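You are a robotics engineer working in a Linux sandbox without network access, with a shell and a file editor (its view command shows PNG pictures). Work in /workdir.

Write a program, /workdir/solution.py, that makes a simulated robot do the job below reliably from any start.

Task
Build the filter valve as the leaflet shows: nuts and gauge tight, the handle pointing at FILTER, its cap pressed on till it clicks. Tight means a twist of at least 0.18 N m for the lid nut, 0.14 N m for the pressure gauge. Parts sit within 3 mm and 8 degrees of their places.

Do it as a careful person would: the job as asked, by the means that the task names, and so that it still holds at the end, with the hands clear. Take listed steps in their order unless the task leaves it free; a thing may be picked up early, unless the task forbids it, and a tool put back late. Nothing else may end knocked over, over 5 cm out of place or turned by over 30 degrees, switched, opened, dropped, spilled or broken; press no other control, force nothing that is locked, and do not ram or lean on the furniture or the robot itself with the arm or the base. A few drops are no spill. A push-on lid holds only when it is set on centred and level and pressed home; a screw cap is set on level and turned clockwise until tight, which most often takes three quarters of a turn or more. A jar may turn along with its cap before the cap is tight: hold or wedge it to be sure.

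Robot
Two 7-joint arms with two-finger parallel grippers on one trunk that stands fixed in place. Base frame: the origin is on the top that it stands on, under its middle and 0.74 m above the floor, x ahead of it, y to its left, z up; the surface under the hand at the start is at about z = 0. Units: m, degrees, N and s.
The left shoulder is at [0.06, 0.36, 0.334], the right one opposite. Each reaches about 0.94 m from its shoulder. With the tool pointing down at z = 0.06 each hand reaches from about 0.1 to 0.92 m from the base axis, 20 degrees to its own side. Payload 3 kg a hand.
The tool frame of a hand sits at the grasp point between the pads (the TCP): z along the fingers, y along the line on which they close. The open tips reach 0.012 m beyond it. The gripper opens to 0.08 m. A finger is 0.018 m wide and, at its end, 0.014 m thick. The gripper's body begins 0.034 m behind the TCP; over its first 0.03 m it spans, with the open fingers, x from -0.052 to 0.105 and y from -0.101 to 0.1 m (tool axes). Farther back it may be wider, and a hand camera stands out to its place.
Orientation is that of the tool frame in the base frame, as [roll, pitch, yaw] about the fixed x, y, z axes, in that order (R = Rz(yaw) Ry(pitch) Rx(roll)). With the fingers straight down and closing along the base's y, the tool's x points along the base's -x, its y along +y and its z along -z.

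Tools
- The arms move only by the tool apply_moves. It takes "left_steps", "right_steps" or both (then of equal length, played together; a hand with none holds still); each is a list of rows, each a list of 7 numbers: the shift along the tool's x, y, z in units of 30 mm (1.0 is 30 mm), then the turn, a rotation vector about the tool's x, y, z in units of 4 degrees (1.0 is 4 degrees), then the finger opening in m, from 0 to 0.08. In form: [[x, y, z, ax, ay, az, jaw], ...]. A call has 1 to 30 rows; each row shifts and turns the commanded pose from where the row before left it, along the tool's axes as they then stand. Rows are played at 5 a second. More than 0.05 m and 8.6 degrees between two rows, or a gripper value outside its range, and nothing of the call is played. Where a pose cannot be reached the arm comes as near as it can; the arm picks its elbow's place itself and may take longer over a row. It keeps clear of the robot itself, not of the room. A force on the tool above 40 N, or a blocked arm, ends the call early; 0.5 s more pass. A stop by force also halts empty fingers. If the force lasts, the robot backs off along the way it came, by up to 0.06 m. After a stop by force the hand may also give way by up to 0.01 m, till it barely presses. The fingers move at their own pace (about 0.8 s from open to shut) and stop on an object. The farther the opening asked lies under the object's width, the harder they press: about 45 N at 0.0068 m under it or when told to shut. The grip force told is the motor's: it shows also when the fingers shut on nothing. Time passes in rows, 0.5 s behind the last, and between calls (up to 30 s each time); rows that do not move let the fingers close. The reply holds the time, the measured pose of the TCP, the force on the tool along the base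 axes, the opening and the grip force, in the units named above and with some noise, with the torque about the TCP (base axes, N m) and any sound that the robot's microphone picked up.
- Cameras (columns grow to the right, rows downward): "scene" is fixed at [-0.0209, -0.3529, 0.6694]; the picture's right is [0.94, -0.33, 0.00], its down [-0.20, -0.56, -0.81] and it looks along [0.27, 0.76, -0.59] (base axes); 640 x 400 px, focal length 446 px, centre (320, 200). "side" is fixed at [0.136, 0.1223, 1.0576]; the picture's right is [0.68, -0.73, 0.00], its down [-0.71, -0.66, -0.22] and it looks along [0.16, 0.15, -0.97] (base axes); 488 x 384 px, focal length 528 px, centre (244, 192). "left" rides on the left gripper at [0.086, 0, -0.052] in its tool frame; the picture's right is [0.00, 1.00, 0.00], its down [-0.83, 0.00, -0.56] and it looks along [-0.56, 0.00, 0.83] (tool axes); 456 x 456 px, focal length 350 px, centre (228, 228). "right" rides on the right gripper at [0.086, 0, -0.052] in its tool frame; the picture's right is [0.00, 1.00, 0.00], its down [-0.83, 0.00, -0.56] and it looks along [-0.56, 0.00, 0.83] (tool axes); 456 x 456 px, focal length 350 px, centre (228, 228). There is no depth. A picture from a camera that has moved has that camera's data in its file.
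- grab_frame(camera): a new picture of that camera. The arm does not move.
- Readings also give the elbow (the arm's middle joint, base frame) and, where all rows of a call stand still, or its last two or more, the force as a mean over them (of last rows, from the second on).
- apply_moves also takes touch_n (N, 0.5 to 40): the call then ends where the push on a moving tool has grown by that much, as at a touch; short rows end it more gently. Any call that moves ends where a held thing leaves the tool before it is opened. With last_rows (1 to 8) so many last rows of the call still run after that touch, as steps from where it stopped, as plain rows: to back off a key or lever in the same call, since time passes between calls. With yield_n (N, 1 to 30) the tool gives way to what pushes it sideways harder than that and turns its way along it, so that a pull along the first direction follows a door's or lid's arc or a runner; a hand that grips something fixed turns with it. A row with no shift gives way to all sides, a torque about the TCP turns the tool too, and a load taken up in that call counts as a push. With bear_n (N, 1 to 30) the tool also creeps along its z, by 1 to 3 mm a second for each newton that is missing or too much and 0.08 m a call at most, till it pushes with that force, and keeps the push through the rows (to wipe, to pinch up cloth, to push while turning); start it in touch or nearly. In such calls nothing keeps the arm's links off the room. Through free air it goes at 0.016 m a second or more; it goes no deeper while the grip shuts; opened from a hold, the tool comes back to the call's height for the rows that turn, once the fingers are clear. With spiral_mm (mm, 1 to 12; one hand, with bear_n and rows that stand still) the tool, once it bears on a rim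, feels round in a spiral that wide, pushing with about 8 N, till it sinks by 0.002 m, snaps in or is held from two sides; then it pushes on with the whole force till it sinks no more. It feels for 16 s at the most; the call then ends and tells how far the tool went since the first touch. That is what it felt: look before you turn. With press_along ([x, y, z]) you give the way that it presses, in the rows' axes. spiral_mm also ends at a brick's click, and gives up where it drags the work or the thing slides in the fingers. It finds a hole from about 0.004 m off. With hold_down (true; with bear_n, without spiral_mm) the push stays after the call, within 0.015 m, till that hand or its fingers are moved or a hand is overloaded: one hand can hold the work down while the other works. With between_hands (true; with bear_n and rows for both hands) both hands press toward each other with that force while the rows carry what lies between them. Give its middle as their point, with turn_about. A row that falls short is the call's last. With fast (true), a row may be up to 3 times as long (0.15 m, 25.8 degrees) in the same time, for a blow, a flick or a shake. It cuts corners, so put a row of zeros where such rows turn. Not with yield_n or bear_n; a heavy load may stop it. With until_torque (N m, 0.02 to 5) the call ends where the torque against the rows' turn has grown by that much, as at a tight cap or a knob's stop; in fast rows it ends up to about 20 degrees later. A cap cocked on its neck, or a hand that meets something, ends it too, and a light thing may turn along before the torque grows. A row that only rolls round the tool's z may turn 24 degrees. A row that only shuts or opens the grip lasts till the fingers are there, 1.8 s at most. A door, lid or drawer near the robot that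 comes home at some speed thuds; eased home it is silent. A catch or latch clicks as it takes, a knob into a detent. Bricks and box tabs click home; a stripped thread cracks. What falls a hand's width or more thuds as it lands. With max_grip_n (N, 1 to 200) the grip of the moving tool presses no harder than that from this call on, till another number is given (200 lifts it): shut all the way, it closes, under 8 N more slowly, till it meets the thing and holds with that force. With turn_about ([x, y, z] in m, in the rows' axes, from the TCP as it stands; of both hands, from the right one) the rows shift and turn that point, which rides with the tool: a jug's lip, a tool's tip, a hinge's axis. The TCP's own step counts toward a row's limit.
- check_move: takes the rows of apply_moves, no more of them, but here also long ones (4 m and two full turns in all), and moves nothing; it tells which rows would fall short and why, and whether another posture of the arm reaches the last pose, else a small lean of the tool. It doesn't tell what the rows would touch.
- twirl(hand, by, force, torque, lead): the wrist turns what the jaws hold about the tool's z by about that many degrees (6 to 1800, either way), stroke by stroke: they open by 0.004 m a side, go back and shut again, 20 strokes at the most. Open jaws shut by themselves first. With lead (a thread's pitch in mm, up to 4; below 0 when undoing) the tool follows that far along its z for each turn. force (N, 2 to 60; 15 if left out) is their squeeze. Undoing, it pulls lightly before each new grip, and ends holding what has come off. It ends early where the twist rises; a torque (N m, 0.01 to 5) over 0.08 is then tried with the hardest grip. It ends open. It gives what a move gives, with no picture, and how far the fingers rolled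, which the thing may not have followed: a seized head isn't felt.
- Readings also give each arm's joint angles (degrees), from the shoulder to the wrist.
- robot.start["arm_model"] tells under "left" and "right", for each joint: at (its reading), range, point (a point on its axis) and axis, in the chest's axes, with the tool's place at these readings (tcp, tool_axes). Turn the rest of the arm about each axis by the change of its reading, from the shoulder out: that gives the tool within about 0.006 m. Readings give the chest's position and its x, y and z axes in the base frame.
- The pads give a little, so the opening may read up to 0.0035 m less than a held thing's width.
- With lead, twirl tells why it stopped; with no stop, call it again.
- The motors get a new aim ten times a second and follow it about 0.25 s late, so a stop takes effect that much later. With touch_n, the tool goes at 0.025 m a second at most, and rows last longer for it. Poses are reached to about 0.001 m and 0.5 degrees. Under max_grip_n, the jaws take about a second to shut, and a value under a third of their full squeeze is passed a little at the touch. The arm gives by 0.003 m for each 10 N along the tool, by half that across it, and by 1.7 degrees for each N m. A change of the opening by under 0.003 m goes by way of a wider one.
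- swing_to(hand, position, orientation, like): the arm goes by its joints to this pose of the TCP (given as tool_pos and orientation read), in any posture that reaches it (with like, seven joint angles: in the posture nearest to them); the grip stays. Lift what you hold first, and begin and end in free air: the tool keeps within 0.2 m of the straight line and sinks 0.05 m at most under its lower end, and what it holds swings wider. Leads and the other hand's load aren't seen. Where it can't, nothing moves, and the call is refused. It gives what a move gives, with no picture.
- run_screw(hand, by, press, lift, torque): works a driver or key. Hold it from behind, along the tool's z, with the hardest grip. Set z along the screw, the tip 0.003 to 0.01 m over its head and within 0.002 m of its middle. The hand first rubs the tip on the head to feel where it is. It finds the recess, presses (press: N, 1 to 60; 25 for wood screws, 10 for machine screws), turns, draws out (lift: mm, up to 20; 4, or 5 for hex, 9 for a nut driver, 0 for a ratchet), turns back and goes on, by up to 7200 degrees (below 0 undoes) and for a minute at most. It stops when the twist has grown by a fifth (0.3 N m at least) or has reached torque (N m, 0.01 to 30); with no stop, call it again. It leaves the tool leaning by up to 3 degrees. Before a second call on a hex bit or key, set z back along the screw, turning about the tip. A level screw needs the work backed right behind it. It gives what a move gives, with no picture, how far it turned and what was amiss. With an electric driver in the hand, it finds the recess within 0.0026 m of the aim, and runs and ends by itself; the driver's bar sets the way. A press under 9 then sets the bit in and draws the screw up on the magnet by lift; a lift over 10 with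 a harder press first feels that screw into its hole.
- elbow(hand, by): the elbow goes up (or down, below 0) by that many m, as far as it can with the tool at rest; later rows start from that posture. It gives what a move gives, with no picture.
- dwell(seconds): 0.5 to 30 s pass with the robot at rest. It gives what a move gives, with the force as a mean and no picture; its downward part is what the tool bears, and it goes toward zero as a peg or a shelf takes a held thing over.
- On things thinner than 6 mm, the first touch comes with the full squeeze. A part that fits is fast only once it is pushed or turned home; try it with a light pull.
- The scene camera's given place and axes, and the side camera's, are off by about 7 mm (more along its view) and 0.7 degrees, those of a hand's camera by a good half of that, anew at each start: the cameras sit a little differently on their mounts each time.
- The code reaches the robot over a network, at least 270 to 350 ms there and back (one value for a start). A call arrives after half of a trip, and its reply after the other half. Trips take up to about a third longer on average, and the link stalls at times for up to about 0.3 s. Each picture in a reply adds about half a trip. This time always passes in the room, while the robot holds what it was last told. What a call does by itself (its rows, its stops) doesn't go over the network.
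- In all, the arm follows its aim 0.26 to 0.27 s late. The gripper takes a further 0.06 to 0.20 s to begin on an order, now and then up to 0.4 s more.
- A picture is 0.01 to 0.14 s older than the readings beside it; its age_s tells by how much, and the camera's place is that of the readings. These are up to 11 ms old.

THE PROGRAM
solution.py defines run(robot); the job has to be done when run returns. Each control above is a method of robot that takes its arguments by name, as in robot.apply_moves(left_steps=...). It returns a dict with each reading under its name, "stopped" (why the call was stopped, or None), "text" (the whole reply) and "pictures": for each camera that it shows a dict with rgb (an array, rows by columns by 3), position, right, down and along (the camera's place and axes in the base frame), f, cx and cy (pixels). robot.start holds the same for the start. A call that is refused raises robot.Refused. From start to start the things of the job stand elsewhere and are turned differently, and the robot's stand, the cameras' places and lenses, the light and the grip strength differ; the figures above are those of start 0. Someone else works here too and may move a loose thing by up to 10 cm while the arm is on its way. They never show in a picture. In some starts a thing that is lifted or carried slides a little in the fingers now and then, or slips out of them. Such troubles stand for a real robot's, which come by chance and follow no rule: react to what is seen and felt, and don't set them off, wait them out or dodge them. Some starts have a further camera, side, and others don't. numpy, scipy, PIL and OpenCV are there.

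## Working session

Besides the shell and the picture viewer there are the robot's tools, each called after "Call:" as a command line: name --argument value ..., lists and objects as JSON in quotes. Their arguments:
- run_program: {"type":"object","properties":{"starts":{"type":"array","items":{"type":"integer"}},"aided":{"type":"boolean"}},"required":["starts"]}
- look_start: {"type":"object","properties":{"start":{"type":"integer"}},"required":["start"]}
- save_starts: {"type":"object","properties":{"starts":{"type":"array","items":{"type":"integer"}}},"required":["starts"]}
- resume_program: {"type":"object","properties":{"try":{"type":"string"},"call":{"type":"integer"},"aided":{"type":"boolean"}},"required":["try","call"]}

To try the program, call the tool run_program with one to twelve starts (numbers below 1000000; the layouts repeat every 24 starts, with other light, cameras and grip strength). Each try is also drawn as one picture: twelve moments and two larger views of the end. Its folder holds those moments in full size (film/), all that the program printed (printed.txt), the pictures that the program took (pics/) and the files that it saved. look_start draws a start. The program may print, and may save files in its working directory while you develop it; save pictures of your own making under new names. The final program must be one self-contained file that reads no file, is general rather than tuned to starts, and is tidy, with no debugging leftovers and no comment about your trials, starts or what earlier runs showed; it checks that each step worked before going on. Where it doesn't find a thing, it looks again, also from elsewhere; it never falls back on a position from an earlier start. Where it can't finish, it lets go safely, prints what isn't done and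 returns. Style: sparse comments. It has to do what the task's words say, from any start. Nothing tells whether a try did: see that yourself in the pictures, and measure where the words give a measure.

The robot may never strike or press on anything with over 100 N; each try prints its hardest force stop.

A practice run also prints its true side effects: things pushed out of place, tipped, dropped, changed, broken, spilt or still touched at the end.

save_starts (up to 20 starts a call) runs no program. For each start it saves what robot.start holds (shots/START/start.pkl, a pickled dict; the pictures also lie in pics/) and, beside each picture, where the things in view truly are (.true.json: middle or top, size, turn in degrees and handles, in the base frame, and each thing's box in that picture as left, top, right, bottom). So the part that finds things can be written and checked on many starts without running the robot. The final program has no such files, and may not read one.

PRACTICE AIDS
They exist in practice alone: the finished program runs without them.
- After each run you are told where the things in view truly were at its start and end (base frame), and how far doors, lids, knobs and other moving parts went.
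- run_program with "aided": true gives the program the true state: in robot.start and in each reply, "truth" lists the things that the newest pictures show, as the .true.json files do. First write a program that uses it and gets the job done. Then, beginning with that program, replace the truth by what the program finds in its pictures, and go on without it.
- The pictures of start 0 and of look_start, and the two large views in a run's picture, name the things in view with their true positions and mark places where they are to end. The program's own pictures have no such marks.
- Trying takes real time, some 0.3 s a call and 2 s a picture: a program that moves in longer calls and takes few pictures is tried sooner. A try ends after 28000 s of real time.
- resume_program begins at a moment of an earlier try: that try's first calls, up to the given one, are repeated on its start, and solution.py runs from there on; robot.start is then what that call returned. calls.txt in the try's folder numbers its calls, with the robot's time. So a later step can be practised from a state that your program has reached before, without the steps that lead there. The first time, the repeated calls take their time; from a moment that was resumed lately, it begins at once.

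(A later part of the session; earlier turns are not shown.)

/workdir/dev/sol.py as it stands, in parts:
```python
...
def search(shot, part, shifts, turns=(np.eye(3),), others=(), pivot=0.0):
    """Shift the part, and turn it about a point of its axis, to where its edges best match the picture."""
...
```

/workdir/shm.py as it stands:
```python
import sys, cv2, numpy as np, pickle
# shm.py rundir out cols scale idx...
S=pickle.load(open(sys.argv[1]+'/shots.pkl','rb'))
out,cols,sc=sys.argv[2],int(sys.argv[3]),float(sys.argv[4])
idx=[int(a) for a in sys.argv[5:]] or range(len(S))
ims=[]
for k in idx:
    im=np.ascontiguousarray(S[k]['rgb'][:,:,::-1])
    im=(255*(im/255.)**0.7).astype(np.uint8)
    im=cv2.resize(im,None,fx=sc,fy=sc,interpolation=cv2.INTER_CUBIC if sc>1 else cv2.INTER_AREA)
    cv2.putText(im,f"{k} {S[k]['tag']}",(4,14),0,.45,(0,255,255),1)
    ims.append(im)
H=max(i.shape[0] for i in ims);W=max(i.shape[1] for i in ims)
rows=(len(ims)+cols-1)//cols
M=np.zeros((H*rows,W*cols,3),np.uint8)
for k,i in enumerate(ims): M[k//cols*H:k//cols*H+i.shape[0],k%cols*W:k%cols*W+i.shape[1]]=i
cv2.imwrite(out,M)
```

View /workdir/runs/026_start45/film.png

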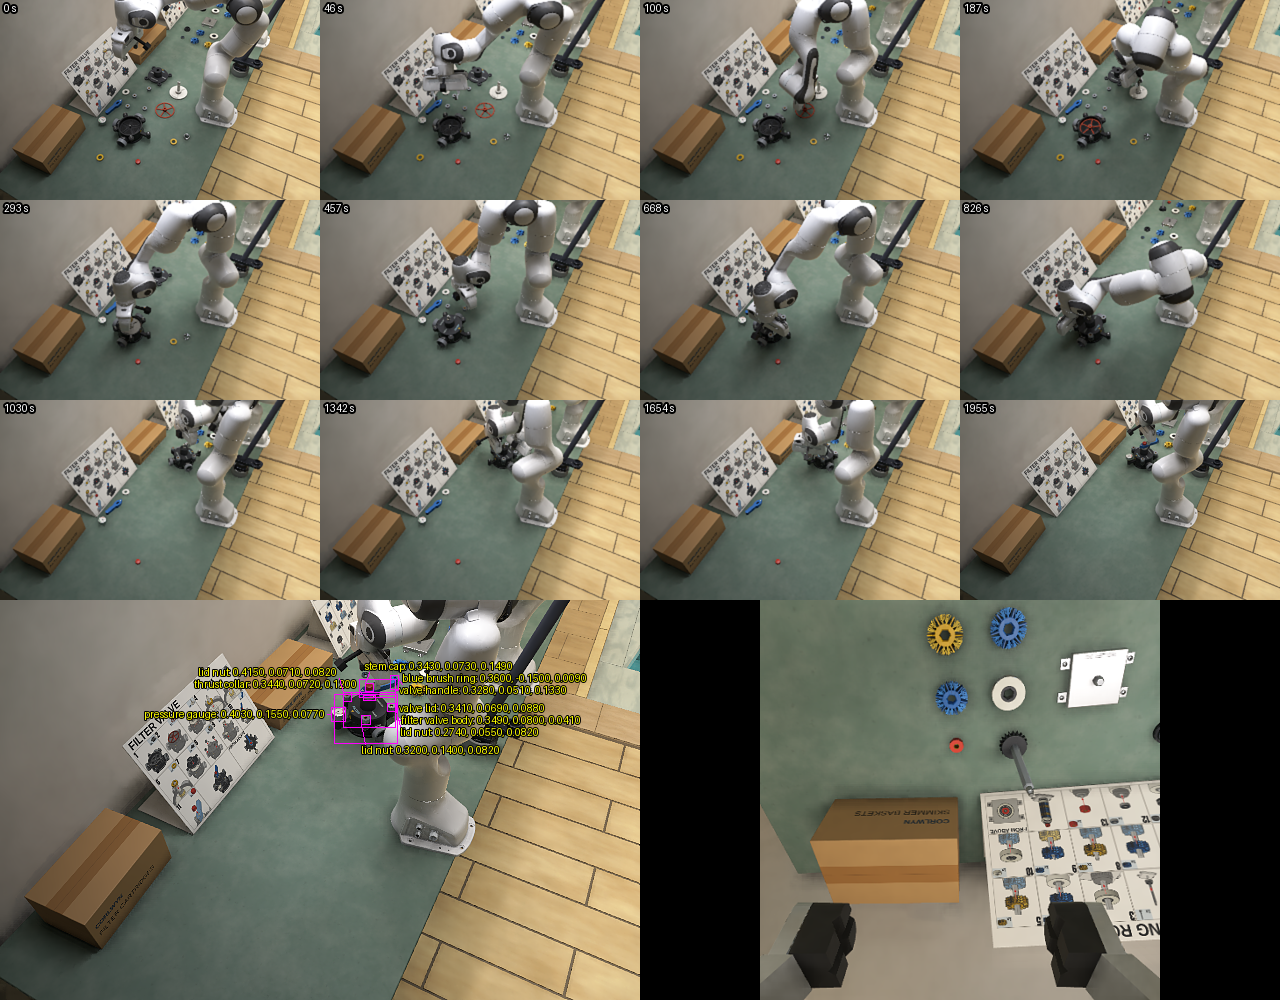

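```bash
cd /workdir; cat > lg.py <<'E'
import sys,re
# lg.py run [from-step] [to-step] [-v]: compact log
f=[a for a in sys.argv[2:] if a[0]!='-']; lo=int(f[0]) if f else 0; hi=int(f[1]) if len(f)>1 else 99; v='-v' in sys.argv
step=0; t=[]; last=None; nref=0
for l in open('/workdir/runs/%s/log.txt'%sys.argv[1]):
    l=l.rstrip(); m=re.search(r'===== (\d+)',l)
    if m: step=int(m.group(1))
    if not lo<=step<=hi or 'stops so far' in l: continue
    if 'refused' in l: nref+=1; continue
    if nref: print('   refused x%d'%nref); nref=0
    if '  tighten' in l:
        w=l.replace('[','').replace(']','').split(); t.append('%s:%s'%(w[2],w[9])); continue
    if t: print('   tq',*t); t=[]
    if not v and (('  down' in l and 'False' in l) or ('  stroke' in l and l.endswith('None'))): continue
    if 'TRUE' in l:
        head,rest=l.split('|'); items=[i.strip() for i in rest.split(';') if i.strip()]
        new=[i for i in items if not last or i.split()[0]+i.split(' z')[1] not in last]; last=[i.split()[0]+i.split(' z')[1] for i in items]; l=head+'| '+'; '.join(new)
    print(l[:200])
E
python lg.py 026_start45 14 | cut -c1-200
```

```text
#580/62 ===== 14 tightening nut 3 1179.0
#585/63 body [1.0 -0.939] -0.216 0.449
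#591/63   stroke 78.2 [2.2 1.7 -0.6] [0.01 0.06 0.04] 24.9 stopped in row 6 (left hand): the torque grew by the amount asked; the commanded pose is now the measured one
   tq 4:0.05 8:0.06 12:0.07 16:0.11 20:0.09 24:0.02 28:0.05 32:-0.04 36:0.12 40:0.19 44:0.28 48:0.36 52:0.25 56:0.3 60:0.19
#611/64 body [0.461 -0.846] -0.627 0.509
#611/64 seen nut at 74.0 for 74.0 0 0.583
#611/64 TRUE body [343.9 70.5] -47.0 | gasket [0 -0] z44-61 y145 t0; rotor [-0 -1.0] z49-150 y-179 t0; seat [0 -0] z100-108 y-55 t0; seat [0 -0] z73-81 y43 t0; spring [-2.0 -2.0] z81-100 y-139 t0; lid
#611/64 ===== 15 tightening nut 2 1236.3
#621/65 body [0.31 0.387] -0.032 0.586
#624/65 gripped the body 50.0 goal [0.344 0.072 0.008] 150.0
#625/65 lifted [0.2 -0.1 -11.7] [-0.04 -0.04 0.01]
#628/65 put down 0.2
#632/66 body [0.744 0.476] 0.284 0.584
#642/66 steadied 48.8 [1.8 -0.3 0.2] [-17.1 45.2 54.4 143.9 -135.8 25.6 94.9]
#648/67 body [-0.117 -0.65] -0.114 0.538
#656/67   stroke 72.5 [-0.4 -1.0 -0.6] [-0.02 -0.01 0.02] 24.6 stopped in row 6 (left hand): the torque grew by the amount asked; the commanded pose is now the measured one
   tq 4:0.05 8:0.03 12:0.01 16:0.02 20:0.12 24:0.16 28:0.13 32:0.26 36:0.19 40:0.35 44:0.33 48:0.29 52:0.31 56:0.21 60:0.1
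#676/68 body [-0.14 0.0834] -0.183 0.521
#676/68 seen nut at 73.8 for 74.0 0 0.535
#676/68 TRUE body [346.2 71.8] 150.0 | gasket [0 -0] z44-61 y144 t0; rotor [0 -0] z49-150 y-180 t0; seat [0 -0] z100-108 y-56 t0; seat [0 -0] z73-81 y42 t0; spring [-1.0 -1.0] z81-100 y-140 t0; lid [0
#676/68 ===== 16 tightening nut 1 1370.6
#681/69 body [2.1 -0.89] 0.254 0.521
#691/69   stroke 86.4 [-0.6 -1.4 0.3] [0.01 0.18 -0.02] 24.1 stopped in row 6 (left hand): the torque grew by the amount asked; the commanded pose is now the measured one
   tq 4:0.03 8:0.09 12:0.04 16:0.05 20:-0.06 24:0.07 28:0.13 32:0.07 36:0.34 40:0.25 44:0.37 48:0.25 52:0.24 56:0.25 60:0.16
#711/70 body [-0.477 -0.704] -0.308 0.471
#711/70 seen nut at 74.0 for 74.0 0 0.659
#711/70 TRUE body [346.1 70.9] 149.0 | seat [1.0 -1.0] z100-108 y-55 t0; seat [0 -0] z73-81 y43 t0; spring [-1.0 -2.0] z81-100 y-139 t0; lid [0 0] z60-116 y0 t0; nut [59.0 -41.0] z74-90 y6 t0; nut [45
#711/70 ===== 17 gauge 1439.0
#718/71 located gauge [0.522 0.695 0] 0 0.862 moved [1.1 0.851] 0 tilt 0
#721/71 gripped 41.1 [29.8] [0.1 -0.8 0]
#722/72 hold gauge [0.544 2.57e-15 25.4] seen [0.482 0.205 0.00175] [-0 0.3 -0] 0.565
#733/73 slid gauge [0.943 0.348 -0.451] [0 -0.6 -0] 0.604 0.565
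#733/73 body [-0.69 -0.672] -0.17 0.613
#736/73   down 65.5 67.2 [0.2 0.6] [0.2 0.1 0.3] True
#737/73   bore {'bear_n': 8, 'yield_n': 2} 0 67.2 67.1 [0.148 -0.0946] [-0.2 0.1 -0.2] [-2.5 1.8 8.3]
#738/73    >> the left tool went since the first touch [0.0003, -0.0023, -0.0001]
#738/73   bore {'bear_n': 8, 'spiral_mm': 3} 0 67.1 67.0 [0.244 -2.3] [0.3 -0 0.4] [0.1 -0.6 -0.2]
#738/73 TROUBLE start_thread gauge the gauge did not go into its place
#751/74 slid gauge [0.442 -0.146 -0.312] [0 -0.6 -0] 0.756 0.565
#751/74 body [-0.929 -1.8] -0.871 0.615
#752/74   down 72.5 69.6 [-5.3 1.7] [-0.1 -0.6 0.5] True
#753/74   bore {'bear_n': 8, 'yield_n': 2} 0 69.6 69.5 [-0.38 0.128] [0.3 0.9 0.1] [0.2 0.2 5.3]
#754/74    >> the left tool went since the first touch [0.0034, 0.0003, -0.0001]
#754/74   bore {'bear_n': 8, 'spiral_mm': 3} 0 69.5 69.2 [3.8 0.0901] [0 0 -0.3] [-2.1 3.7 9.8]
#754/74 TROUBLE start_thread gauge the gauge did not go into its place
#762/74 put down 0.467
#768/75 located gauge [0.445 0.288 0] -60.3 0.456 moved [-1.3 0.383] 0 tilt 0
#771/75 gripped 40.9 [29.7] [-0.1 -0.7 -0.2]
#772/76 hold gauge [0.621 -0.0367 26.3] seen [1.6 -0.261 -0.236] [0 1.1 0] 0.505
#779/77 slid gauge [-0.293 -0.0439 0.178] [-0 -0.1 -0] 0.561 0.505
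#779/77 body [0.256 2.6] -2.5 0.568
#783/77   down 62.3 66.4 [-0.2 -0] [1.2 0.1 0.8] True
#807/77   stroke 70.8 [-0.2 0.9 -0.3] [-0.03 -0.02 -0.04] 41.0 stopped in row 6 (left hand): the torque grew by the amount asked; the commanded pose is now the measured one
#811/78 body [-3.8 1.6] -1.8 0.564
#811/78 seen gauge at 62.5 for 62.5 0 0.619
#811/78 TRUE body [342.4 72.3] 144.0 | gasket [0 0] z44-61 y145 t0; rotor [-1.0 -0] z49-150 y-179 t0; gauge [0 -102.0] z62-92 y77 t0
#811/78 ===== 18 tightening the gauge 1662.3
#821/78 steadied 48.9 [0.8 0.1 -0.6] [-20.3 49.5 59.1 146.6 -133.1 34.4 96.3]
#825/79 body [0.494 -1.0] -0.00645 0.492
#829/79   stroke 0.8 [-0.8 -0.1 1.9] [-0.02 0.01 0] 41.0 stopped in row 2 (left hand): the torque grew by the amount asked; the commanded pose is now the measured one
   tq 4:0.18 8:0.2 12:0.23 16:0.61
#838/80 body [-0.434 -0.221] -0.298 0.569
#838/80 seen gauge at 61.7 for 61.5 0 0.794
#838/80 TRUE body [342.4 71.3] 144.0 | gasket [1.0 -0] z44-61 y144 t0; rotor [-0 -1.0] z49-150 y-180 t0; seat [1.0 -0] z73-81 y42 t0; spring [-1.0 -3.0] z81-100 y-140 t0; nut [59.0 -42.0] z74-90 y5 t0
#838/80 ===== 19 letting go of the body 1710.9
#846/80 TRUE body [342.4 71.3] 144.0 | 
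#846/80 ===== 20 collar 1730.1
#851/81 located collar [0.529 0.459 0] 0 0.676 moved [0.0701 0.768] 0 tilt 0
#854/81 gripped 40.8 [30.0] [0.5 0.1 1.2]
#855/82 hold collar [0.372 5.42e-16 12.5] seen [-0.0216 -0.128 -0.364] [0 -0.5 -0] 0.684
#865/83 slid collar [-0.449 0.00692 0.414] [0 0 0] 0.607 0.684
#865/83 body [0.948 1.2] 0.0603 0.587
#870/83 TROUBLE stack collar the collar met nothing where it should rest
#876/84 slid collar [0.0843 0.0433 -0.1] [0 0.2 0] 0.587 0.684
#876/84 body [-0.122 -0.146] -0.0304 0.591
#881/84   down 113.0 115.9 [-0 -0.6] [0.5 0.8 0.7] True
#885/85 body [0.0251 -0.033] 0.0627 0.572
#885/85 seen collar at 116.0 for 116.0 0 0.584
#885/85 TRUE body [342.4 71.3] 144.0 | collar [0 0] z116-124 y-142 t0
#885/85 ===== 21 handle 1797.9
#891/86 located handle [0.519 0.555 0] -12.6 0.934 moved [-0.232 0.304] 0.0354 tilt 18.0
#894/86 gripped 30.5 [30.4] [-0.4 -0.6 1.5]
#895/87 hold handle [3.3 2.5 22.8] seen [-0.868 0.834 0.904] [0 -0.5 0.1] 0.712
#902/87 put down 0.816
#908/88 located handle [0.429 0.567 0] -140.5 0.928 moved [0.653 -0.215] -0.742 tilt 0
#911/88 gripped 29.6 [29.9] [-0.2 -0.5 1.0]
#912/89 hold handle [0.263 0.0175 15.5] seen [0.721 0.158 -0.294] [-0 0.6 -0] 0.554
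#922/90 slid handle [-2.0 -0.183 0.887] [0 -1.0 0] 0.628 0.554
#922/90 body [-0.0613 -0.237] -0.0583 0.571
#926/90   down 126.5 139.2 [-0.8 -1.2] [-0.5 -1.2 0.4] True
#927/90   bore {'bear_n': 8, 'yield_n': 2} 0 139.2 135.0 [-1.0 0.9] [0 0.1 0.1] [-1.6 -1.9 -0.9]
#929/90   down 121.0 123.3 [0.8 -0.8] [-1.1 0.2 0.7] True
#933/91 body [1.8 0.578] -0.0129 0.572
#933/91 seen handle at 124.2 for 124.0 0.113 0.617
#933/91 TRUE body [342.4 72.3] 144.0 | collar [-1.0 -0] z116-124 y-143 t0; handle [-1.0 -1.0] z120-145 y0 t4; nut [59.0 -41.0] z74-90 y6 t0
#933/91 ===== 22 cap 1878.9
#939/92 located cap [0.242 0.806 0] 0 0.773 moved [1.1 1.2] 0 tilt 0
#942/92 gripped 23.4 [29.8] [0.3 -1.1 -0.3]
#943/93 hold cap [0.217 -0.0227 12.9] seen [-0.28 -0.163 0.189] [-0 -0.1 -0] 0.715
#957/94 slid cap [-1.1 0.0702 0.97] [-0 0.3 0] 0.884 0.715
#957/94 body [0.0937 0.0995] 0.000927 0.576
#962/94    >> heard snap
#962/94   down 136.0 142.0 [-0.2 -0.3] [-2.6 -2.1 2.7] True
#963/94   press 1 141.9 [-2.8 -5.1 3.0] None
#964/94   press 2 141.9 [-3.3 -3.6 5.8] None
#965/94   press 3 141.9 [-4.3 -2.5 8.5] None
#966/94   press 4 141.9 [-5.6 -2.5 11.8] None
#967/94   press 5 141.9 [-4.9 -1.6 14.2] None
#968/94   press 6 141.8 [-6.1 -0.5 16.7] None
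#969/94   press 7 141.1 [-7.1 0.4 18.6] None
#970/94   press 8 141.0 [-5.2 2.6 22.3] None
#971/94   press 9 141.0 [-5.7 2.8 24.3] None
#972/94   press 10 141.0 [-6.9 3.2 27.4] None
#973/94   press 11 141.0 [-7.1 4.1 26.2] None
#974/94   press 12 140.9 [-7.4 3.9 30.0] None
#975/94   press 13 140.8 [-8.4 4.8 32.9] None
#979/95 seen cap at 142.2 for 142.0 0 0.818
#979/95 TRUE body [343.4 72.3] 144.0 | seat [-0 -1.0] z100-108 y-56 t0; handle [0 -1.0] z122-143 y1 t2; nut [59.0 -41.0] z74-90 y5 t0; cap [1.0 -0] z143-155 y-19 t0
#979/95 DONE 1954.7
#979/95 real time 3933.0
```

```bash
cd /workdir; cat > tm.py <<'E'
import sys,re,collections
for run in sys.argv[1:]:
    agg=collections.defaultdict(lambda:[0,0,0]); clock=0
    for l in open('/workdir/runs/%s/spy.txt'%run):
        m=re.match(r'(\d+) (\w+) ([\d.]+)s (\{.*?\})',l)
        if not m: continue
        k=m.group(2)+' '+' '.join(x for x in('touch_n','until_torque','bear_n','spiral','max_grip') if x in m.group(4))
        c=re.search(r"'clock': ([\d.]+)",l); dt=0
        if c: dt=float(c.group(1))-clock; clock+=dt
        a=agg[k]; a[0]+=1; a[1]+=float(m.group(3)); a[2]+=dt
    print(run,'total real %.0f'%sum(a[1] for a in agg.values()),'sim',clock)
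    for k,a in sorted(agg.items(),key=lambda x:-x[1][1]): print('  %-40s n=%d real %.0f sim %.0f'%(k,*a))
E
python tm.py 026_start45 026_start52; tail -1 runs/026_start*/log.txt; python lg.py 026_start52 12 | tail -22;  python lg.py 026_start28 11 | tail -32
```

```text
026_start45 total real 3815 sim 1954.7
  apply_moves                              n=195 real 1006 sim 418
  apply_moves max_grip                     n=205 real 991 sim 467
  apply_moves until_torque max_grip        n=77 real 778 sim 168
  swing_to                                 n=236 real 501 sim 575
  apply_moves touch_n                      n=115 real 351 sim 299
  grab_frame                               n=96 real 95 sim 0
  apply_moves bear_n spiral                n=2 real 58 sim 23
  check_move                               n=50 real 22 sim 0
  apply_moves bear_n                       n=3 real 13 sim 5
026_start52 total real 1378 sim 1082.0
  apply_moves until_torque max_grip        n=48 real 481 sim 106
  apply_moves max_grip                     n=110 real 413 sim 260
  swing_to                                 n=165 real 209 sim 386
  apply_moves touch_n                      n=64 real 134 sim 169
  apply_moves                              n=72 real 79 sim 160
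  grab_frame                               n=60 real 52 sim 0
  check_move                               n=27 real 10 sim 0
#473/55 ===== 12 nut 4 926.7
#478/56 located nut [0.325 0.347 0] 0 0.645 moved [-0.601 -0.192] 0 tilt 0
#481/56 gripped 24.6 [33.4] [-0.4 -0.4 -0.9]
#482/57 hold nut [-0.213 1.08e-15 14.5] seen [-0.108 0.296 -0.0198] [-0 0.1 0] 0.593
   refused x4
#497/58 slid nut [0.389 0.00569 -0.209] [0 0.3 -0] 0.592 0.593
#497/58 body [0.247 0.417] -0.131 0.496
#501/58   down 75.8 78.8 [0.3 -0] [0.9 -0.9 0] True
#529/59 body [-0.13 0.949] 0.265 0.507
#529/59 seen nut at 74.0 for 75.0 0 0.32
#529/59 TRUE body [329.5 619.0] -90.0 | gasket [-1.0 -1.0] z44-61 y-144 t0; rotor [-0 -1.0] z49-150 y0 t0; seat [-0 -1.0] z73-81 y-85 t0; seat [-0 -1.0] z100-108 y-14 t0; spring [-0 -1.0] z81-100 y-10
#529/59 ===== 13 tightening nut 4 1053.9
#529/59 TROUBLE tighten nut 4 no free place for the valve
#533/59 TROUBLE tighten nut 4 no free place for the valve
#537/59 TROUBLE tighten nut 4 no free place for the valve
#540/59 TROUBLE tighten nut 4 no free place for the valve
#543/59 TROUBLE tighten nut 4 no free place for the valve
#546/59 TROUBLE tighten nut 4 no free place for the valve
#546/59 GAVE UP no free place for the valve
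#546/59 real time 1454.8
#420/51 ===== 11 nut 3 800.8
#428/52 located nut [0.381 0.413 0] 0 0.708 moved [0.469 0.0955] 0 tilt 0
#431/52 gripped 24.2 [28.1] [0.3 0.5 0]
#432/53 hold nut [-0.707 0.0157 16.0] seen [-0.792 0.232 0.119] [0 0.2 -0] 0.648
#440/54 slid nut [0.568 -0.0706 -0.298] [-0 0.3 -0] 0.557 0.648
#440/54 body [-0.433 0.519] 0.356 0.708
#444/54   down 75.8 79.2 [0.8 -1.6] [-0.7 -0.2 0.4] True
#474/55 body [-1.3 2.1] -0.281 0.558
#474/55 seen nut at 74.0 for 75.0 0 0.641
#474/55 TRUE body [332.5 616.5] -93.0 | gasket [-0 -1.0] z44-61 y145 t0; rotor [1.0 -0] z49-150 y1 t0; seat [-1.0 0] z73-81 y-14 t0; seat [-1.0 0] z100-108 y-48 t0; spring [1.0 2.0] z81-100 y-105 t0; 
#474/55 ===== 12 nut 4 920.6
#483/56 located nut [0.325 0.347 0] 0 0.665 moved [0.807 0.0477] 0 tilt 0
#486/56 gripped 24.6 [28.2] [0.2 0.5 -0.4]
#487/57 hold nut [0.0502 0.0157 14.9] seen [0.0799 0.156 0.0774] [0 0.1 -0] 0.614
   refused x5
#493/57 TROUBLE start_thread nut 4 the arm was stopped on its way
   refused x3
#497/57 TROUBLE start_thread nut 4 the arm was stopped on its way
   refused x20
#502/57 TROUBLE start_thread nut 4 the arm was stopped on its way
   refused x16
#505/57 TROUBLE start_thread nut 4 no way for the arm to get there
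   refused x48
#507/57 TROUBLE start_thread nut 4 no way for the arm to get there
   refused x16
#509/57 TROUBLE start_thread nut 4 no way for the arm to get there
#509/57 GAVE UP no way for the arm to get there
#509/57 real time 1322.5tail: option used in invalid context -- 1
```

```bash
cd /workdir; python lg.py 026_start21 8 | cut -c1-180 | head -70; for s in 28 45 52 21; do echo == $s; python lg.py 026_start$s 0 7 | grep -E 'TROUBLE|bore|>>|calib|refus' | cut -c1-160; done
```

```text
#345/48 ===== 8 placing the body 637.1
#345/48 TRUE body [356.4 680.4] -100.0 | gasket [-1.0 1.0] z44-61 y-72 t0; rotor [-1.0 1.0] z49-150 y-179 t0; seat [0 -0] z100-108 y-44 t0; seat [-1.0 -0] z73-81 y52 t0; spring [-1
#345/48 ===== 9 nut 1 637.1
#351/49 located nut [0.369 0.518 0] 0 0.583 moved [-0.053 0.258] 0 tilt 0
#354/49 gripped 24.3 [24.3] [-0.3 0.4 0.7]
#355/50 hold nut [0.0155 -1.11e-15 15.4] seen [0.203 -0.485 -0.747] [0 -0.6 -0] 0.258
#361/51 slid nut [1.8 -0.00785 -1.9] [0 -1.2 -0] 0.356 0.258
#361/51 body [0.196 -0.263] -0.144 0.512
#364/51   down 79.0 80.5 [-1.0 0.2] [0.1 -1.1 0.6] True
#365/51   bore {'bear_n': 8, 'yield_n': 2} 0 80.5 80.5 [0.0207 0.0498] [0.2 -0.1 -0.2] [2.2 -2.6 5.4]
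#366/51    >> the left tool went since the first touch [0.003, 0.0008, -0.0002]
#366/51   bore {'bear_n': 8, 'spiral_mm': 3} 0 80.5 80.4 [2.8 0.656] [0 -0 -0.4] [0.4 3.5 8.1]
#366/51 TROUBLE start_thread nut 1 the nut did not go into its place
#373/52 slid nut [3.5 -0.327 -2.1] [0 3.7 0] 0.409 0.258
#373/52 body [2.0 -1.1] -0.0683 0.502
#377/52   down 79.0 85.3 [1.0 2.0] [-0.5 -0.1 1.9] True
#378/52   bore {'bear_n': 8, 'yield_n': 2} 0 85.3 85.2 [0.123 0.186] [0.5 -0.7 -0.1] [-2.2 -1.3 8.3]
#379/52    >> the left tool went since the first touch [-0.0036, -0.004, -0.003]
#379/52   bore {'bear_n': 8, 'spiral_mm': 3} 0 85.2 82.4 [-3.6 -3.9] [0.4 -0.1 -0.5] [3.5 1.8 8.9]
#380/52   down 79.0 82.4 [-0.5 -0.9] [-0.7 3.2 0.5] True
#381/52   bore {'bear_n': 8, 'yield_n': 2} 0 82.4 82.4 [-0.0842 0.0285] [-0 0.1 -0.1] [1.2 -1.6 8.4]
#382/52    >> the left tool went since the first touch [0.0031, 0.0001, -0.0001]
#382/52   bore {'bear_n': 8, 'spiral_mm': 3} 0 82.4 82.4 [3.3 0.073] [-0.1 -0 -0.8] [-2.0 2.8 6.9]
#382/52 TROUBLE start_thread nut 1 the nut did not go into its place
#388/52 TROUBLE start_thread nut 1 the arm was stopped on its way
#389/52 TROUBLE start_thread nut 1 no way for the arm to get there
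#391/52 TROUBLE start_thread nut 1 the arm was stopped on its way
#392/52 TROUBLE start_thread nut 1 no way for the arm to get there
#392/52 GAVE UP no way for the arm to get there
#392/52 real time 816.6
== 28
#48/11 calibrated [2.8 -1.6 -5.1 0.199 -0.124 0.0414] [0.33 0.619 0] -90.2 0.785
== 45
#51/11 calibrated [-1.3 -0.798 -5.3 -0.0387 -0.123 -0.247] [0.357 0.678 0] -88.7 0.745
#82/15 TROUBLE stack gasket the gasket met nothing where it should rest
   refused x1
== 52
#46/11 calibrated [-0.812 -0.0602 -0.687 -0.335 -0.151 -0.554] [0.33 0.62 0] -90.0 0.739
   refused x1
#212/33 TROUBLE stack upper seat the seat had been moved
== 21
#47/10 calibrated [-4.8 5.8 -1.7 0.392 -0.278 0.148] [0.357 0.678 0] -88.7 0.747
#67/13 TROUBLE stack gasket the arm was stopped on its way
#112/19 TROUBLE stack rotor the rotor had been turned
#124/20 TROUBLE stack rotor the rotor had been turned
#154/24 TROUBLE stack rotor the rotor had been moved
#170/26 TROUBLE stack rotor the arm was stopped on its way
   refused x7
#213/30   bore {'bear_n': 8, 'yield_n': 2} 0 67.6 64.4 [-0.524 0.711] [0.2 0.2 0.1] [-1.6 -0.8 5.2]
#215/30   bore {'bear_n': 8, 'yield_n': 2} 0 53.7 53.3 [-0.11 0.144] [0 0.2 0.1] [1.7 -2.2 7.1]
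#216/30    >> the left tool went since the first touch [-0.0009, 0.0032, -0.0001]
#216/30   bore {'bear_n': 8, 'spiral_mm': 3} 0 53.3 53.2 [-0.239 3.1] [-0.1 -0.1 -0.3] [-6.0 -3.2 11.6]
#216/30 TROUBLE stack rotor the rotor did not go into its place
#228/31   bore {'bear_n': 8, 'yield_n': 2} 0 59.2 50.9 [-0.117 0.836] [0.3 -0.4 0.2] [-0.5 0.8 -0.4]
#230/31   bore {'bear_n': 8, 'yield_n': 2} 0 50.8 50.5 [-0.159 0.0269] [-0.1 -0.2 -0] [-3.4 -0.2 6.1]
#231/31    >> the left tool went since the first touch [-0.003, -0.0009, -0.0015]
#231/31   bore {'bear_n': 8, 'spiral_mm': 3} 0 50.5 48.8 [-4.3 -0.997] [0 0.4 -1.7] [1.7 -2.0 7.5]
#256/35   bore {'bear_n': 8, 'yield_n': 2} 0 120.8 108.6 [0.00121 -0.0474] [0.2 -0 0.2] [-0.2 -0.2 -0.2]
   refused x1
```

```bash
cd /workdir; cat > sp.py <<'E'
import sys,re,ast
run,lo,hi=sys.argv[1],int(sys.argv[2]),int(sys.argv[3]); hand=sys.argv[4] if len(sys.argv)>4 else 'left'; n=0
for l in open('/workdir/runs/%s/spy.txt'%run):
    m=re.match(r'(\d+) (\w+) ([\d.]+)s (\{.*?\}) (\{.*\})',l)
    if not m:
        if lo<=n<=hi and l.startswith('REF'):
            k=ast.literal_eval(l[l.index('{'):]); print('   REF',k['hand'],[round(x,3) for x in k['position']],[round(x) for x in k['like']])
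        continue
    n=int(m.group(1))
    if lo<=n<=hi:
        a=ast.literal_eval(m.group(4)); r=ast.literal_eval(m.group(5))
        print(n,m.group(2)[:5],*['%s=%s'%(k[:5],v) for k,v in a.items()],'|',r.get('clock',''),r.get('left_tool_pos',''),r.get('left_orientation',''),r.get('left_ft_force',''),r.get('left_finger_gap',''),[round(x) for x in r.get('left_joint angles',[])],(r['stopped'] or '')[:90],*[k+str(v) for k,v in r.items() if k.startswith(('heard','the ','row'))])
E
python sp.py 026_start21 62 70; python sp.py 026_start21 165 172; python sp.py 026_start21 382 392;  python sp.py 026_start28 487 497
```

```text
62 apply left_=12 touch=5 | 110.7 [0.2687, 0.4726, 0.019] [179.9, 0.2, 15.0] [-0.9, 0.7, -0.3] 0.0337 [-27, 20, 12, 156, 136, -6, 43] 
63 apply left_=2 max_g=200 | 112.1 [0.2686, 0.4725, 0.0179] [179.9, 0.2, 15.0] [0.0, -0.4, 0.0] 0.0217 [-26, 21, 12, 156, 136, -6, 43] 
64 grab_ camer=left |      [] 
65 apply left_=10 | 115.5 [0.2701, 0.4719, 0.0777] [179.9, 0.2, 15.0] [0.3, -0.7, -0.5] 0.0217 [-64, 13, 45, 156, 149, -18, 25] 
66 swing hand=left | 118.8 [0.27, 0.5718, 0.1448] [-165.5, -5.0, 20.5] [0.2, -0.7, -0.6] 0.0 [-63, 1, 37, 153, 142, -25, 30] 
67 swing hand=left | 119.8 [0.2701, 0.5717, 0.145] [-165.3, -5.0, 20.4] [0.6, -0.8, 0.3] 0.0 [-63, 1, 37, 153, 142, -25, 30] stopped (left hand): the held thing left the tool; the commanded pose is now the measured 
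68 apply left_=3 | 121.3 [0.2701, 0.5718, 0.145] [-165.4, -5.0, 20.4] [-0.2, -0.6, 0.3] 0.0 [-63, 1, 37, 153, 142, -25, 30] 
69 apply left_=2 max_g=200 | 122.8 [0.2701, 0.5718, 0.145] [-165.4, -5.0, 20.4] [-0.2, 0.4, 0.5] 0.012 [-63, 1, 37, 153, 142, -25, 30] 
70 apply left_=2 max_g=200 | 124.6 [0.2701, 0.5717, 0.145] [-165.4, -5.0, 20.4] [0.2, -0.3, 0.2] 0.0794 [-63, 1, 37, 153, 142, -25, 30] 
165 grab_ camer=left |      [] 
166 apply left_=4 | 289.7 [0.2398, 0.1242, 0.1182] [-180.0, 0.0, -48.8] [-0.5, -0.3, 0.3] 0.0227 [92, 13, -45, 144, -160, -28, -19] 
167 apply left_=12 touch=5 | 293.0 [0.2413, 0.1251, 0.0874] [-180.0, 0.0, -48.8] [-0.3, -0.2, 0.2] 0.0227 [84, 18, -39, 144, -152, -24, -28] 
168 apply left_=2 max_g=200 | 294.6 [0.2414, 0.1252, 0.0875] [-180.0, 0.0, -48.8] [-0.2, 1.4, 2.0] 0.0098 [84, 18, -39, 144, -152, -24, -28] 
169 grab_ camer=left |      [] 
170 apply left_=7 | 297.6 [0.2416, 0.124, 0.1225] [-180.0, 0.0, -48.8] [0.2, 0.1, -0.9] 0.0 [92, 13, -45, 144, -161, -29, -18] stopped in row 7 (left hand): the held thing left the tool; the commanded pose is now the 
171 apply left_=3 | 299.0 [0.2416, 0.124, 0.1225] [-180.0, 0.0, -48.8] [-0.1, 0.7, 0.3] 0.0 [92, 13, -45, 144, -161, -29, -18] 
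172 apply left_=2 max_g=200 | 300.5 [0.2416, 0.124, 0.1225] [-180.0, 0.0, -48.8] [-0.1, 0.5, 0.1] 0.0121 [92, 13, -45, 144, -161, -29, -18] 
382 apply left_=2 bear_=8 spira=3 | 749.9 [0.3068, 0.6311, 0.094] [-180.0, 2.5, -86.2] [-2.0, 2.8, 6.9] 0.0243 [-45, 2, -3, 163, -7, 14, 52]  the left tool went since the first touch[0.0031, 0.0001, -0.0001]
383 apply left_=3 | 751.4 [0.3068, 0.631, 0.0939] [-180.0, 2.5, -86.2] [-3.2, 1.6, 7.6] 0.0243 [-45, 2, -3, 163, -7, 14, 52] 
384 apply left_=30 | 758.3 [0.3064, 0.6256, 0.1784] [180.0, 2.3, -85.4] [0.2, -0.5, -8.0] 0.024 [-44, -16, -3, 163, -5, 31, 52] 
385 swing hand=left | 761.7 [0.3528, 0.5312, 0.1049] [179.6, -0.6, -145.4] [0.2, 1.2, -5.8] 0.024 [-27, -4, -4, 167, -2, 18, 6] 
386 swing hand=left | 764.0 [0.3959, 0.4622, 0.0979] [179.8, -0.2, 149.0] [-1.9, 4.1, 10.2] 0.0241 [-16, -1, 0, 165, -1, 16, -47] 
387 swing hand=left | 766.3 [0.4239, 0.3812, 0.0974] [179.6, 0.1, 83.5] [-2.9, 8.7, 24.9] 0.0239 [-11, 1, 7, 163, 0, 16, -100] 
388 swing hand=left | 768.6 [0.4271, 0.2747, 0.0944] [179.3, 0.5, 17.0] [-3.0, -1.1, 4.8] 0.0245 [14, 3, -1, 160, 3, 17, -153] stopped (left hand): the force on the tool passed its limit at 42 N (the readings are from
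389 apply left_=3 | 770.1 [0.4277, 0.2748, 0.0944] [179.3, 0.5, 17.3] [0.1, -1.0, -3.2] 0.0245 [14, 3, -1, 160, 3, 17, -152] 
390 apply left_=3 | 771.6 [0.4277, 0.2748, 0.0944] [179.3, 0.5, 17.3] [-0.4, -1.2, -2.7] 0.0245 [14, 3, -1, 160, 3, 17, -152] 
391 swing hand=left | 773.4 [0.4298, 0.2548, 0.0874] [-179.7, 1.4, 16.1] [-0.2, 0.4, -4.7] 0.0245 [16, 5, 0, 158, 2, 18, -150] stopped (left hand): the force on the tool passed its limit at 40 N (the readings are from
392 apply left_=3 | 774.9 [0.4294, 0.2546, 0.0879] [-179.6, 1.4, 16.2] [0.2, -0.9, -5.9] 0.0245 [16, 5, 0, 158, 1, 18, -149] 
487 grab_ camer=left |      [] 
488 apply left_=10 | 947.5 [0.3259, 0.3471, 0.0759] [-179.9, -0.1, -90.0] [-0.3, -0.6, 0.0] 0.0246 [30, 15, -35, 150, -152, -19, -120] 
489 swing hand=left | 952.0 [0.2899, 0.3226, 0.0783] [-179.1, -1.0, -60.7] [-0.4, 0.6, -0.3] 0.0246 [54, 12, -58, 160, -138, -17, -104] 
   REF left [0.312, 0.291, 0.079] [70, 9, -71, 165, -116, -10, -86]
490 swing hand=left | 953.7 [0.3029, 0.3047, 0.0785] [-177.1, -4.6, -41.5] [0.3, -0.4, 0.1] 0.0246 [58, 10, -60, 161, -130, -13, -91] 
   REF left [0.312, 0.291, 0.079] [70, 9, -71, 165, -116, -10, -86]
491 swing hand=left | 955.2 [0.3073, 0.2973, 0.0795] [-177.2, -5.9, -32.3] [-0.1, -1.3, 1.2] 0.0246 [62, 10, -63, 162, -128, -12, -84] 
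   REF left [0.312, 0.291, 0.079] [70, 9, -71, 165, -116, -10, -86]
492 swing hand=left | 956.7 [0.3104, 0.2939, 0.0791] [-177.2, -7.0, -27.4] [-0.2, 0.5, -0.1] 0.0246 [63, 9, -63, 162, -125, -10, -81] 
   REF left [0.312, 0.291, 0.079] [70, 9, -71, 165, -116, -10, -86]
   REF left [0.293, 0.288, 0.059] [40, 10, -44, 167, -105, -9, -55]
493 swing hand=left | 960.9 [0.3083, 0.2929, 0.0764] [-178.0, -6.4, -22.2] [0.3, 0.0, 0.3] 0.0246 [63, 10, -63, 162, -123, -11, -78] stopped (left hand): the arm was blocked (arm near the robot's body); the commanded pose i
494 apply left_=3 | 962.4 [0.3084, 0.2929, 0.0765] [-177.9, -6.5, -22.3] [-0.2, 0.2, 0.2] 0.0246 [63, 10, -63, 162, -123, -11, -78] 
495 apply left_=5 | 964.2 [0.307, 0.2931, 0.0859] [-177.9, -6.4, -22.3] [-0.3, 0.5, -1.3] 0.0246 [74, 11, -73, 161, -130, -14, -69] 
   REF left [0.286, 0.281, 0.063] [70, 16, -69, 167, -105, -16, -30]
   REF left [0.295, 0.285, 0.075] [72, 13, -71, 164, -117, -15, -50]
496 swing hand=left | 968.7 [0.3003, 0.2888, 0.0803] [-179.9, -5.5, -6.7] [0.2, 0.3, 0.4] 0.0246 [74, 12, -73, 163, -122, -14, -61] 
   REF left [0.295, 0.285, 0.075] [72, 13, -71, 164, -117, -15, -50]
497 swing hand=left | 970.3 [0.3, 0.2878, 0.0796] [179.7, -5.2, -3.5] [-0.6, -0.6, -1.1] 0.0246 [74, 13, -73, 163, -121, -15, -59] stopped (left hand): the arm was blocked (arm near the robot's body); the commanded pose i
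```

```bash
cd /workdir; python lg.py 026_start21 2 3 | cut -c1-170; python shm.py runs/026_start21 pics/a.png 4 0.7 18 19 20 21 22 23 24 25 26 27 50 51
```

```text
#52/11 ===== 2 gasket 91.7
#60/12 located gasket [0.269 0.472 0] 69.7 0.919 moved [0.983 0.00994] 0.0216 tilt 0
#63/12 gripped 21.7 [24.4] [0 -0.4 0]
#64/13 hold gasket [0.458 -0.0201 19.0] seen [0.0409 0.259 -2.5] [0 -0.1 0] 0.675
#67/13 TROUBLE stack gasket the arm was stopped on its way
#74/14 looked for gasket [([0.27, 0.506], np.float64(0.98))]
#80/15 located gasket [0.269 0.506 0] -0.312 0.91 moved [-0.285 0.223] -0.144 tilt 0
#83/15 gripped 21.6 [23.8] [-0.1 0 0]
#84/16 hold gasket [-1.1 0.0201 17.7] seen [-0.0985 0.273 -1.5] [-0 -0.2 -0] 0.725
#96/17 slid gasket [-0.019 0.0772 0.132] [0 0 -0.5] 0.662 0.725
#96/17 body [0.147 -0.388] -0.131 0.706
#101/17   down 41.0 43.6 [0.2 0.5] [-1.2 -0.2 0.3] True
#105/18 body [0.246 -0.0233] -0.0774 0.632
#105/18 seen gasket at 44.4 for 44.0 -0.373 0.572
#105/18 TRUE body [357.5 678.2] -89.0 | gasket [0 0] z44-61 y-72 t0
#105/18 ===== 3 rotor 185.7
#112/19 located rotor [0.258 0.325 0] 137.4 0.499 moved [-0.631 0.201] 55.1 tilt 30.0
#112/19 TROUBLE stack rotor the rotor had been turned
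#124/20 located rotor [0.258 0.324 0] -97.9 0.588 moved [-0.163 -0.586] -55.3 tilt 10.0
#124/20 TROUBLE stack rotor the rotor had been turned
#133/21 located rotor [0.258 0.324 0] -97.7 0.526 moved [0.314 0.476] 0.231 tilt 30.0
#136/21 gripped 9.8 [23.9] [0.5 0.1 0.3]
#137/22 hold rotor [42.7 0.128 75.8] seen [-1.3 -0.142 3.6] [-0 1.4 0] 0.219
#144/22 put down -0.000763
#151/23 located rotor [0.287 0.0838 0] -124.0 0.109 moved [-9.8 7.2] 16.1 tilt 0
#154/24 looked for rotor [([0.24, 0.124], np.float64(0.68))]
#154/24 TROUBLE stack rotor the rotor had been moved
#165/25 located rotor [0.241 0.124 0] 41.2 0.612 moved [0.603 -0.21] -0.277 tilt 0
#168/25 gripped 9.8 [23.6] [-0.2 1.4 2.0]
#169/26 hold rotor [0.216 1.04e-14 87.4] seen [-0.75 0.003 -0.636] [0 -0.4 0] 0.621
#170/26 TROUBLE stack rotor the arm was stopped on its way
#178/27 looked for rotor [([0.242, 0.124], np.float64(0.67))]
   refused x7
#187/28 located rotor [0.243 0.124 0] 40.7 0.619 moved [0.434 -0.304] -0.392 tilt 0
#190/28 gripped 9.7 [24.1] [-0.6 -0.1 1.3]
#191/29 hold rotor [-0.355 1.04e-14 87.4] seen [-0.903 0.0326 -0.982] [0 -0.4 -0] 0.632
#209/30 slid rotor [1.9 -0.0885 -0.0281] [-0 1.8 0.4] 0.44 0.632
#209/30 body [-0.321 0.0469] 0.0374 0.818
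#212/30   down 63.0 67.6 [0.3 -0.3] [0.8 0.7 0.7] True
#213/30   bore {'bear_n': 8, 'yield_n': 2} 0 67.6 64.4 [-0.524 0.711] [0.2 0.2 0.1] [-1.6 -0.8 5.2]
#214/30   down 51.5 53.7 [0.1 -0.7] [-0.2 1.2 -0.9] True
#215/30   bore {'bear_n': 8, 'yield_n': 2} 0 53.7 53.3 [-0.11 0.144] [0 0.2 0.1] [1.7 -2.2 7.1]
#216/30    >> the left tool went since the first touch [-0.0009, 0.0032, -0.0001]
#216/30   bore {'bear_n': 8, 'spiral_mm': 3} 0 53.3 53.2 [-0.239 3.1] [-0.1 -0.1 -0.3] [-6.0 -3.2 11.6]
#216/30 TROUBLE stack rotor the rotor did not go into its place
#222/31 slid rotor [2.2 0.00533 4.2] [-0 -1.5 -3.2] 0.455 0.632
#222/31 body [-1.0 1.6] -5.8 0.824
#227/31   down 51.5 59.2 [0.1 0.8] [0.8 -0.6 -1.3] True
#228/31   bore {'bear_n': 8, 'yield_n': 2} 0 59.2 50.9 [-0.117 0.836] [0.3 -0.4 0.2] [-0.5 0.8 -0.4]
#229/31   down 46.0 50.8 [-0.6 -0.9] [-0.7 0.2 0.9] True
#230/31   bore {'bear_n': 8, 'yield_n': 2} 0 50.8 50.5 [-0.159 0.0269] [-0.1 -0.2 -0] [-3.4 -0.2 6.1]
#231/31    >> the left tool went since the first touch [-0.003, -0.0009, -0.0015]
#231/31   bore {'bear_n': 8, 'spiral_mm': 3} 0 50.5 48.8 [-4.3 -0.997] [0 0.4 -1.7] [1.7 -2.0 7.5]
#235/32 body [4.8 -0.484] -5.4 0.675
#235/32 seen rotor at 49.0 for 49.0 0.944 0.465
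#235/32 TRUE body [356.4 680.4] -100.0 | rotor [0 -0] z49-150 y-179 t0
```

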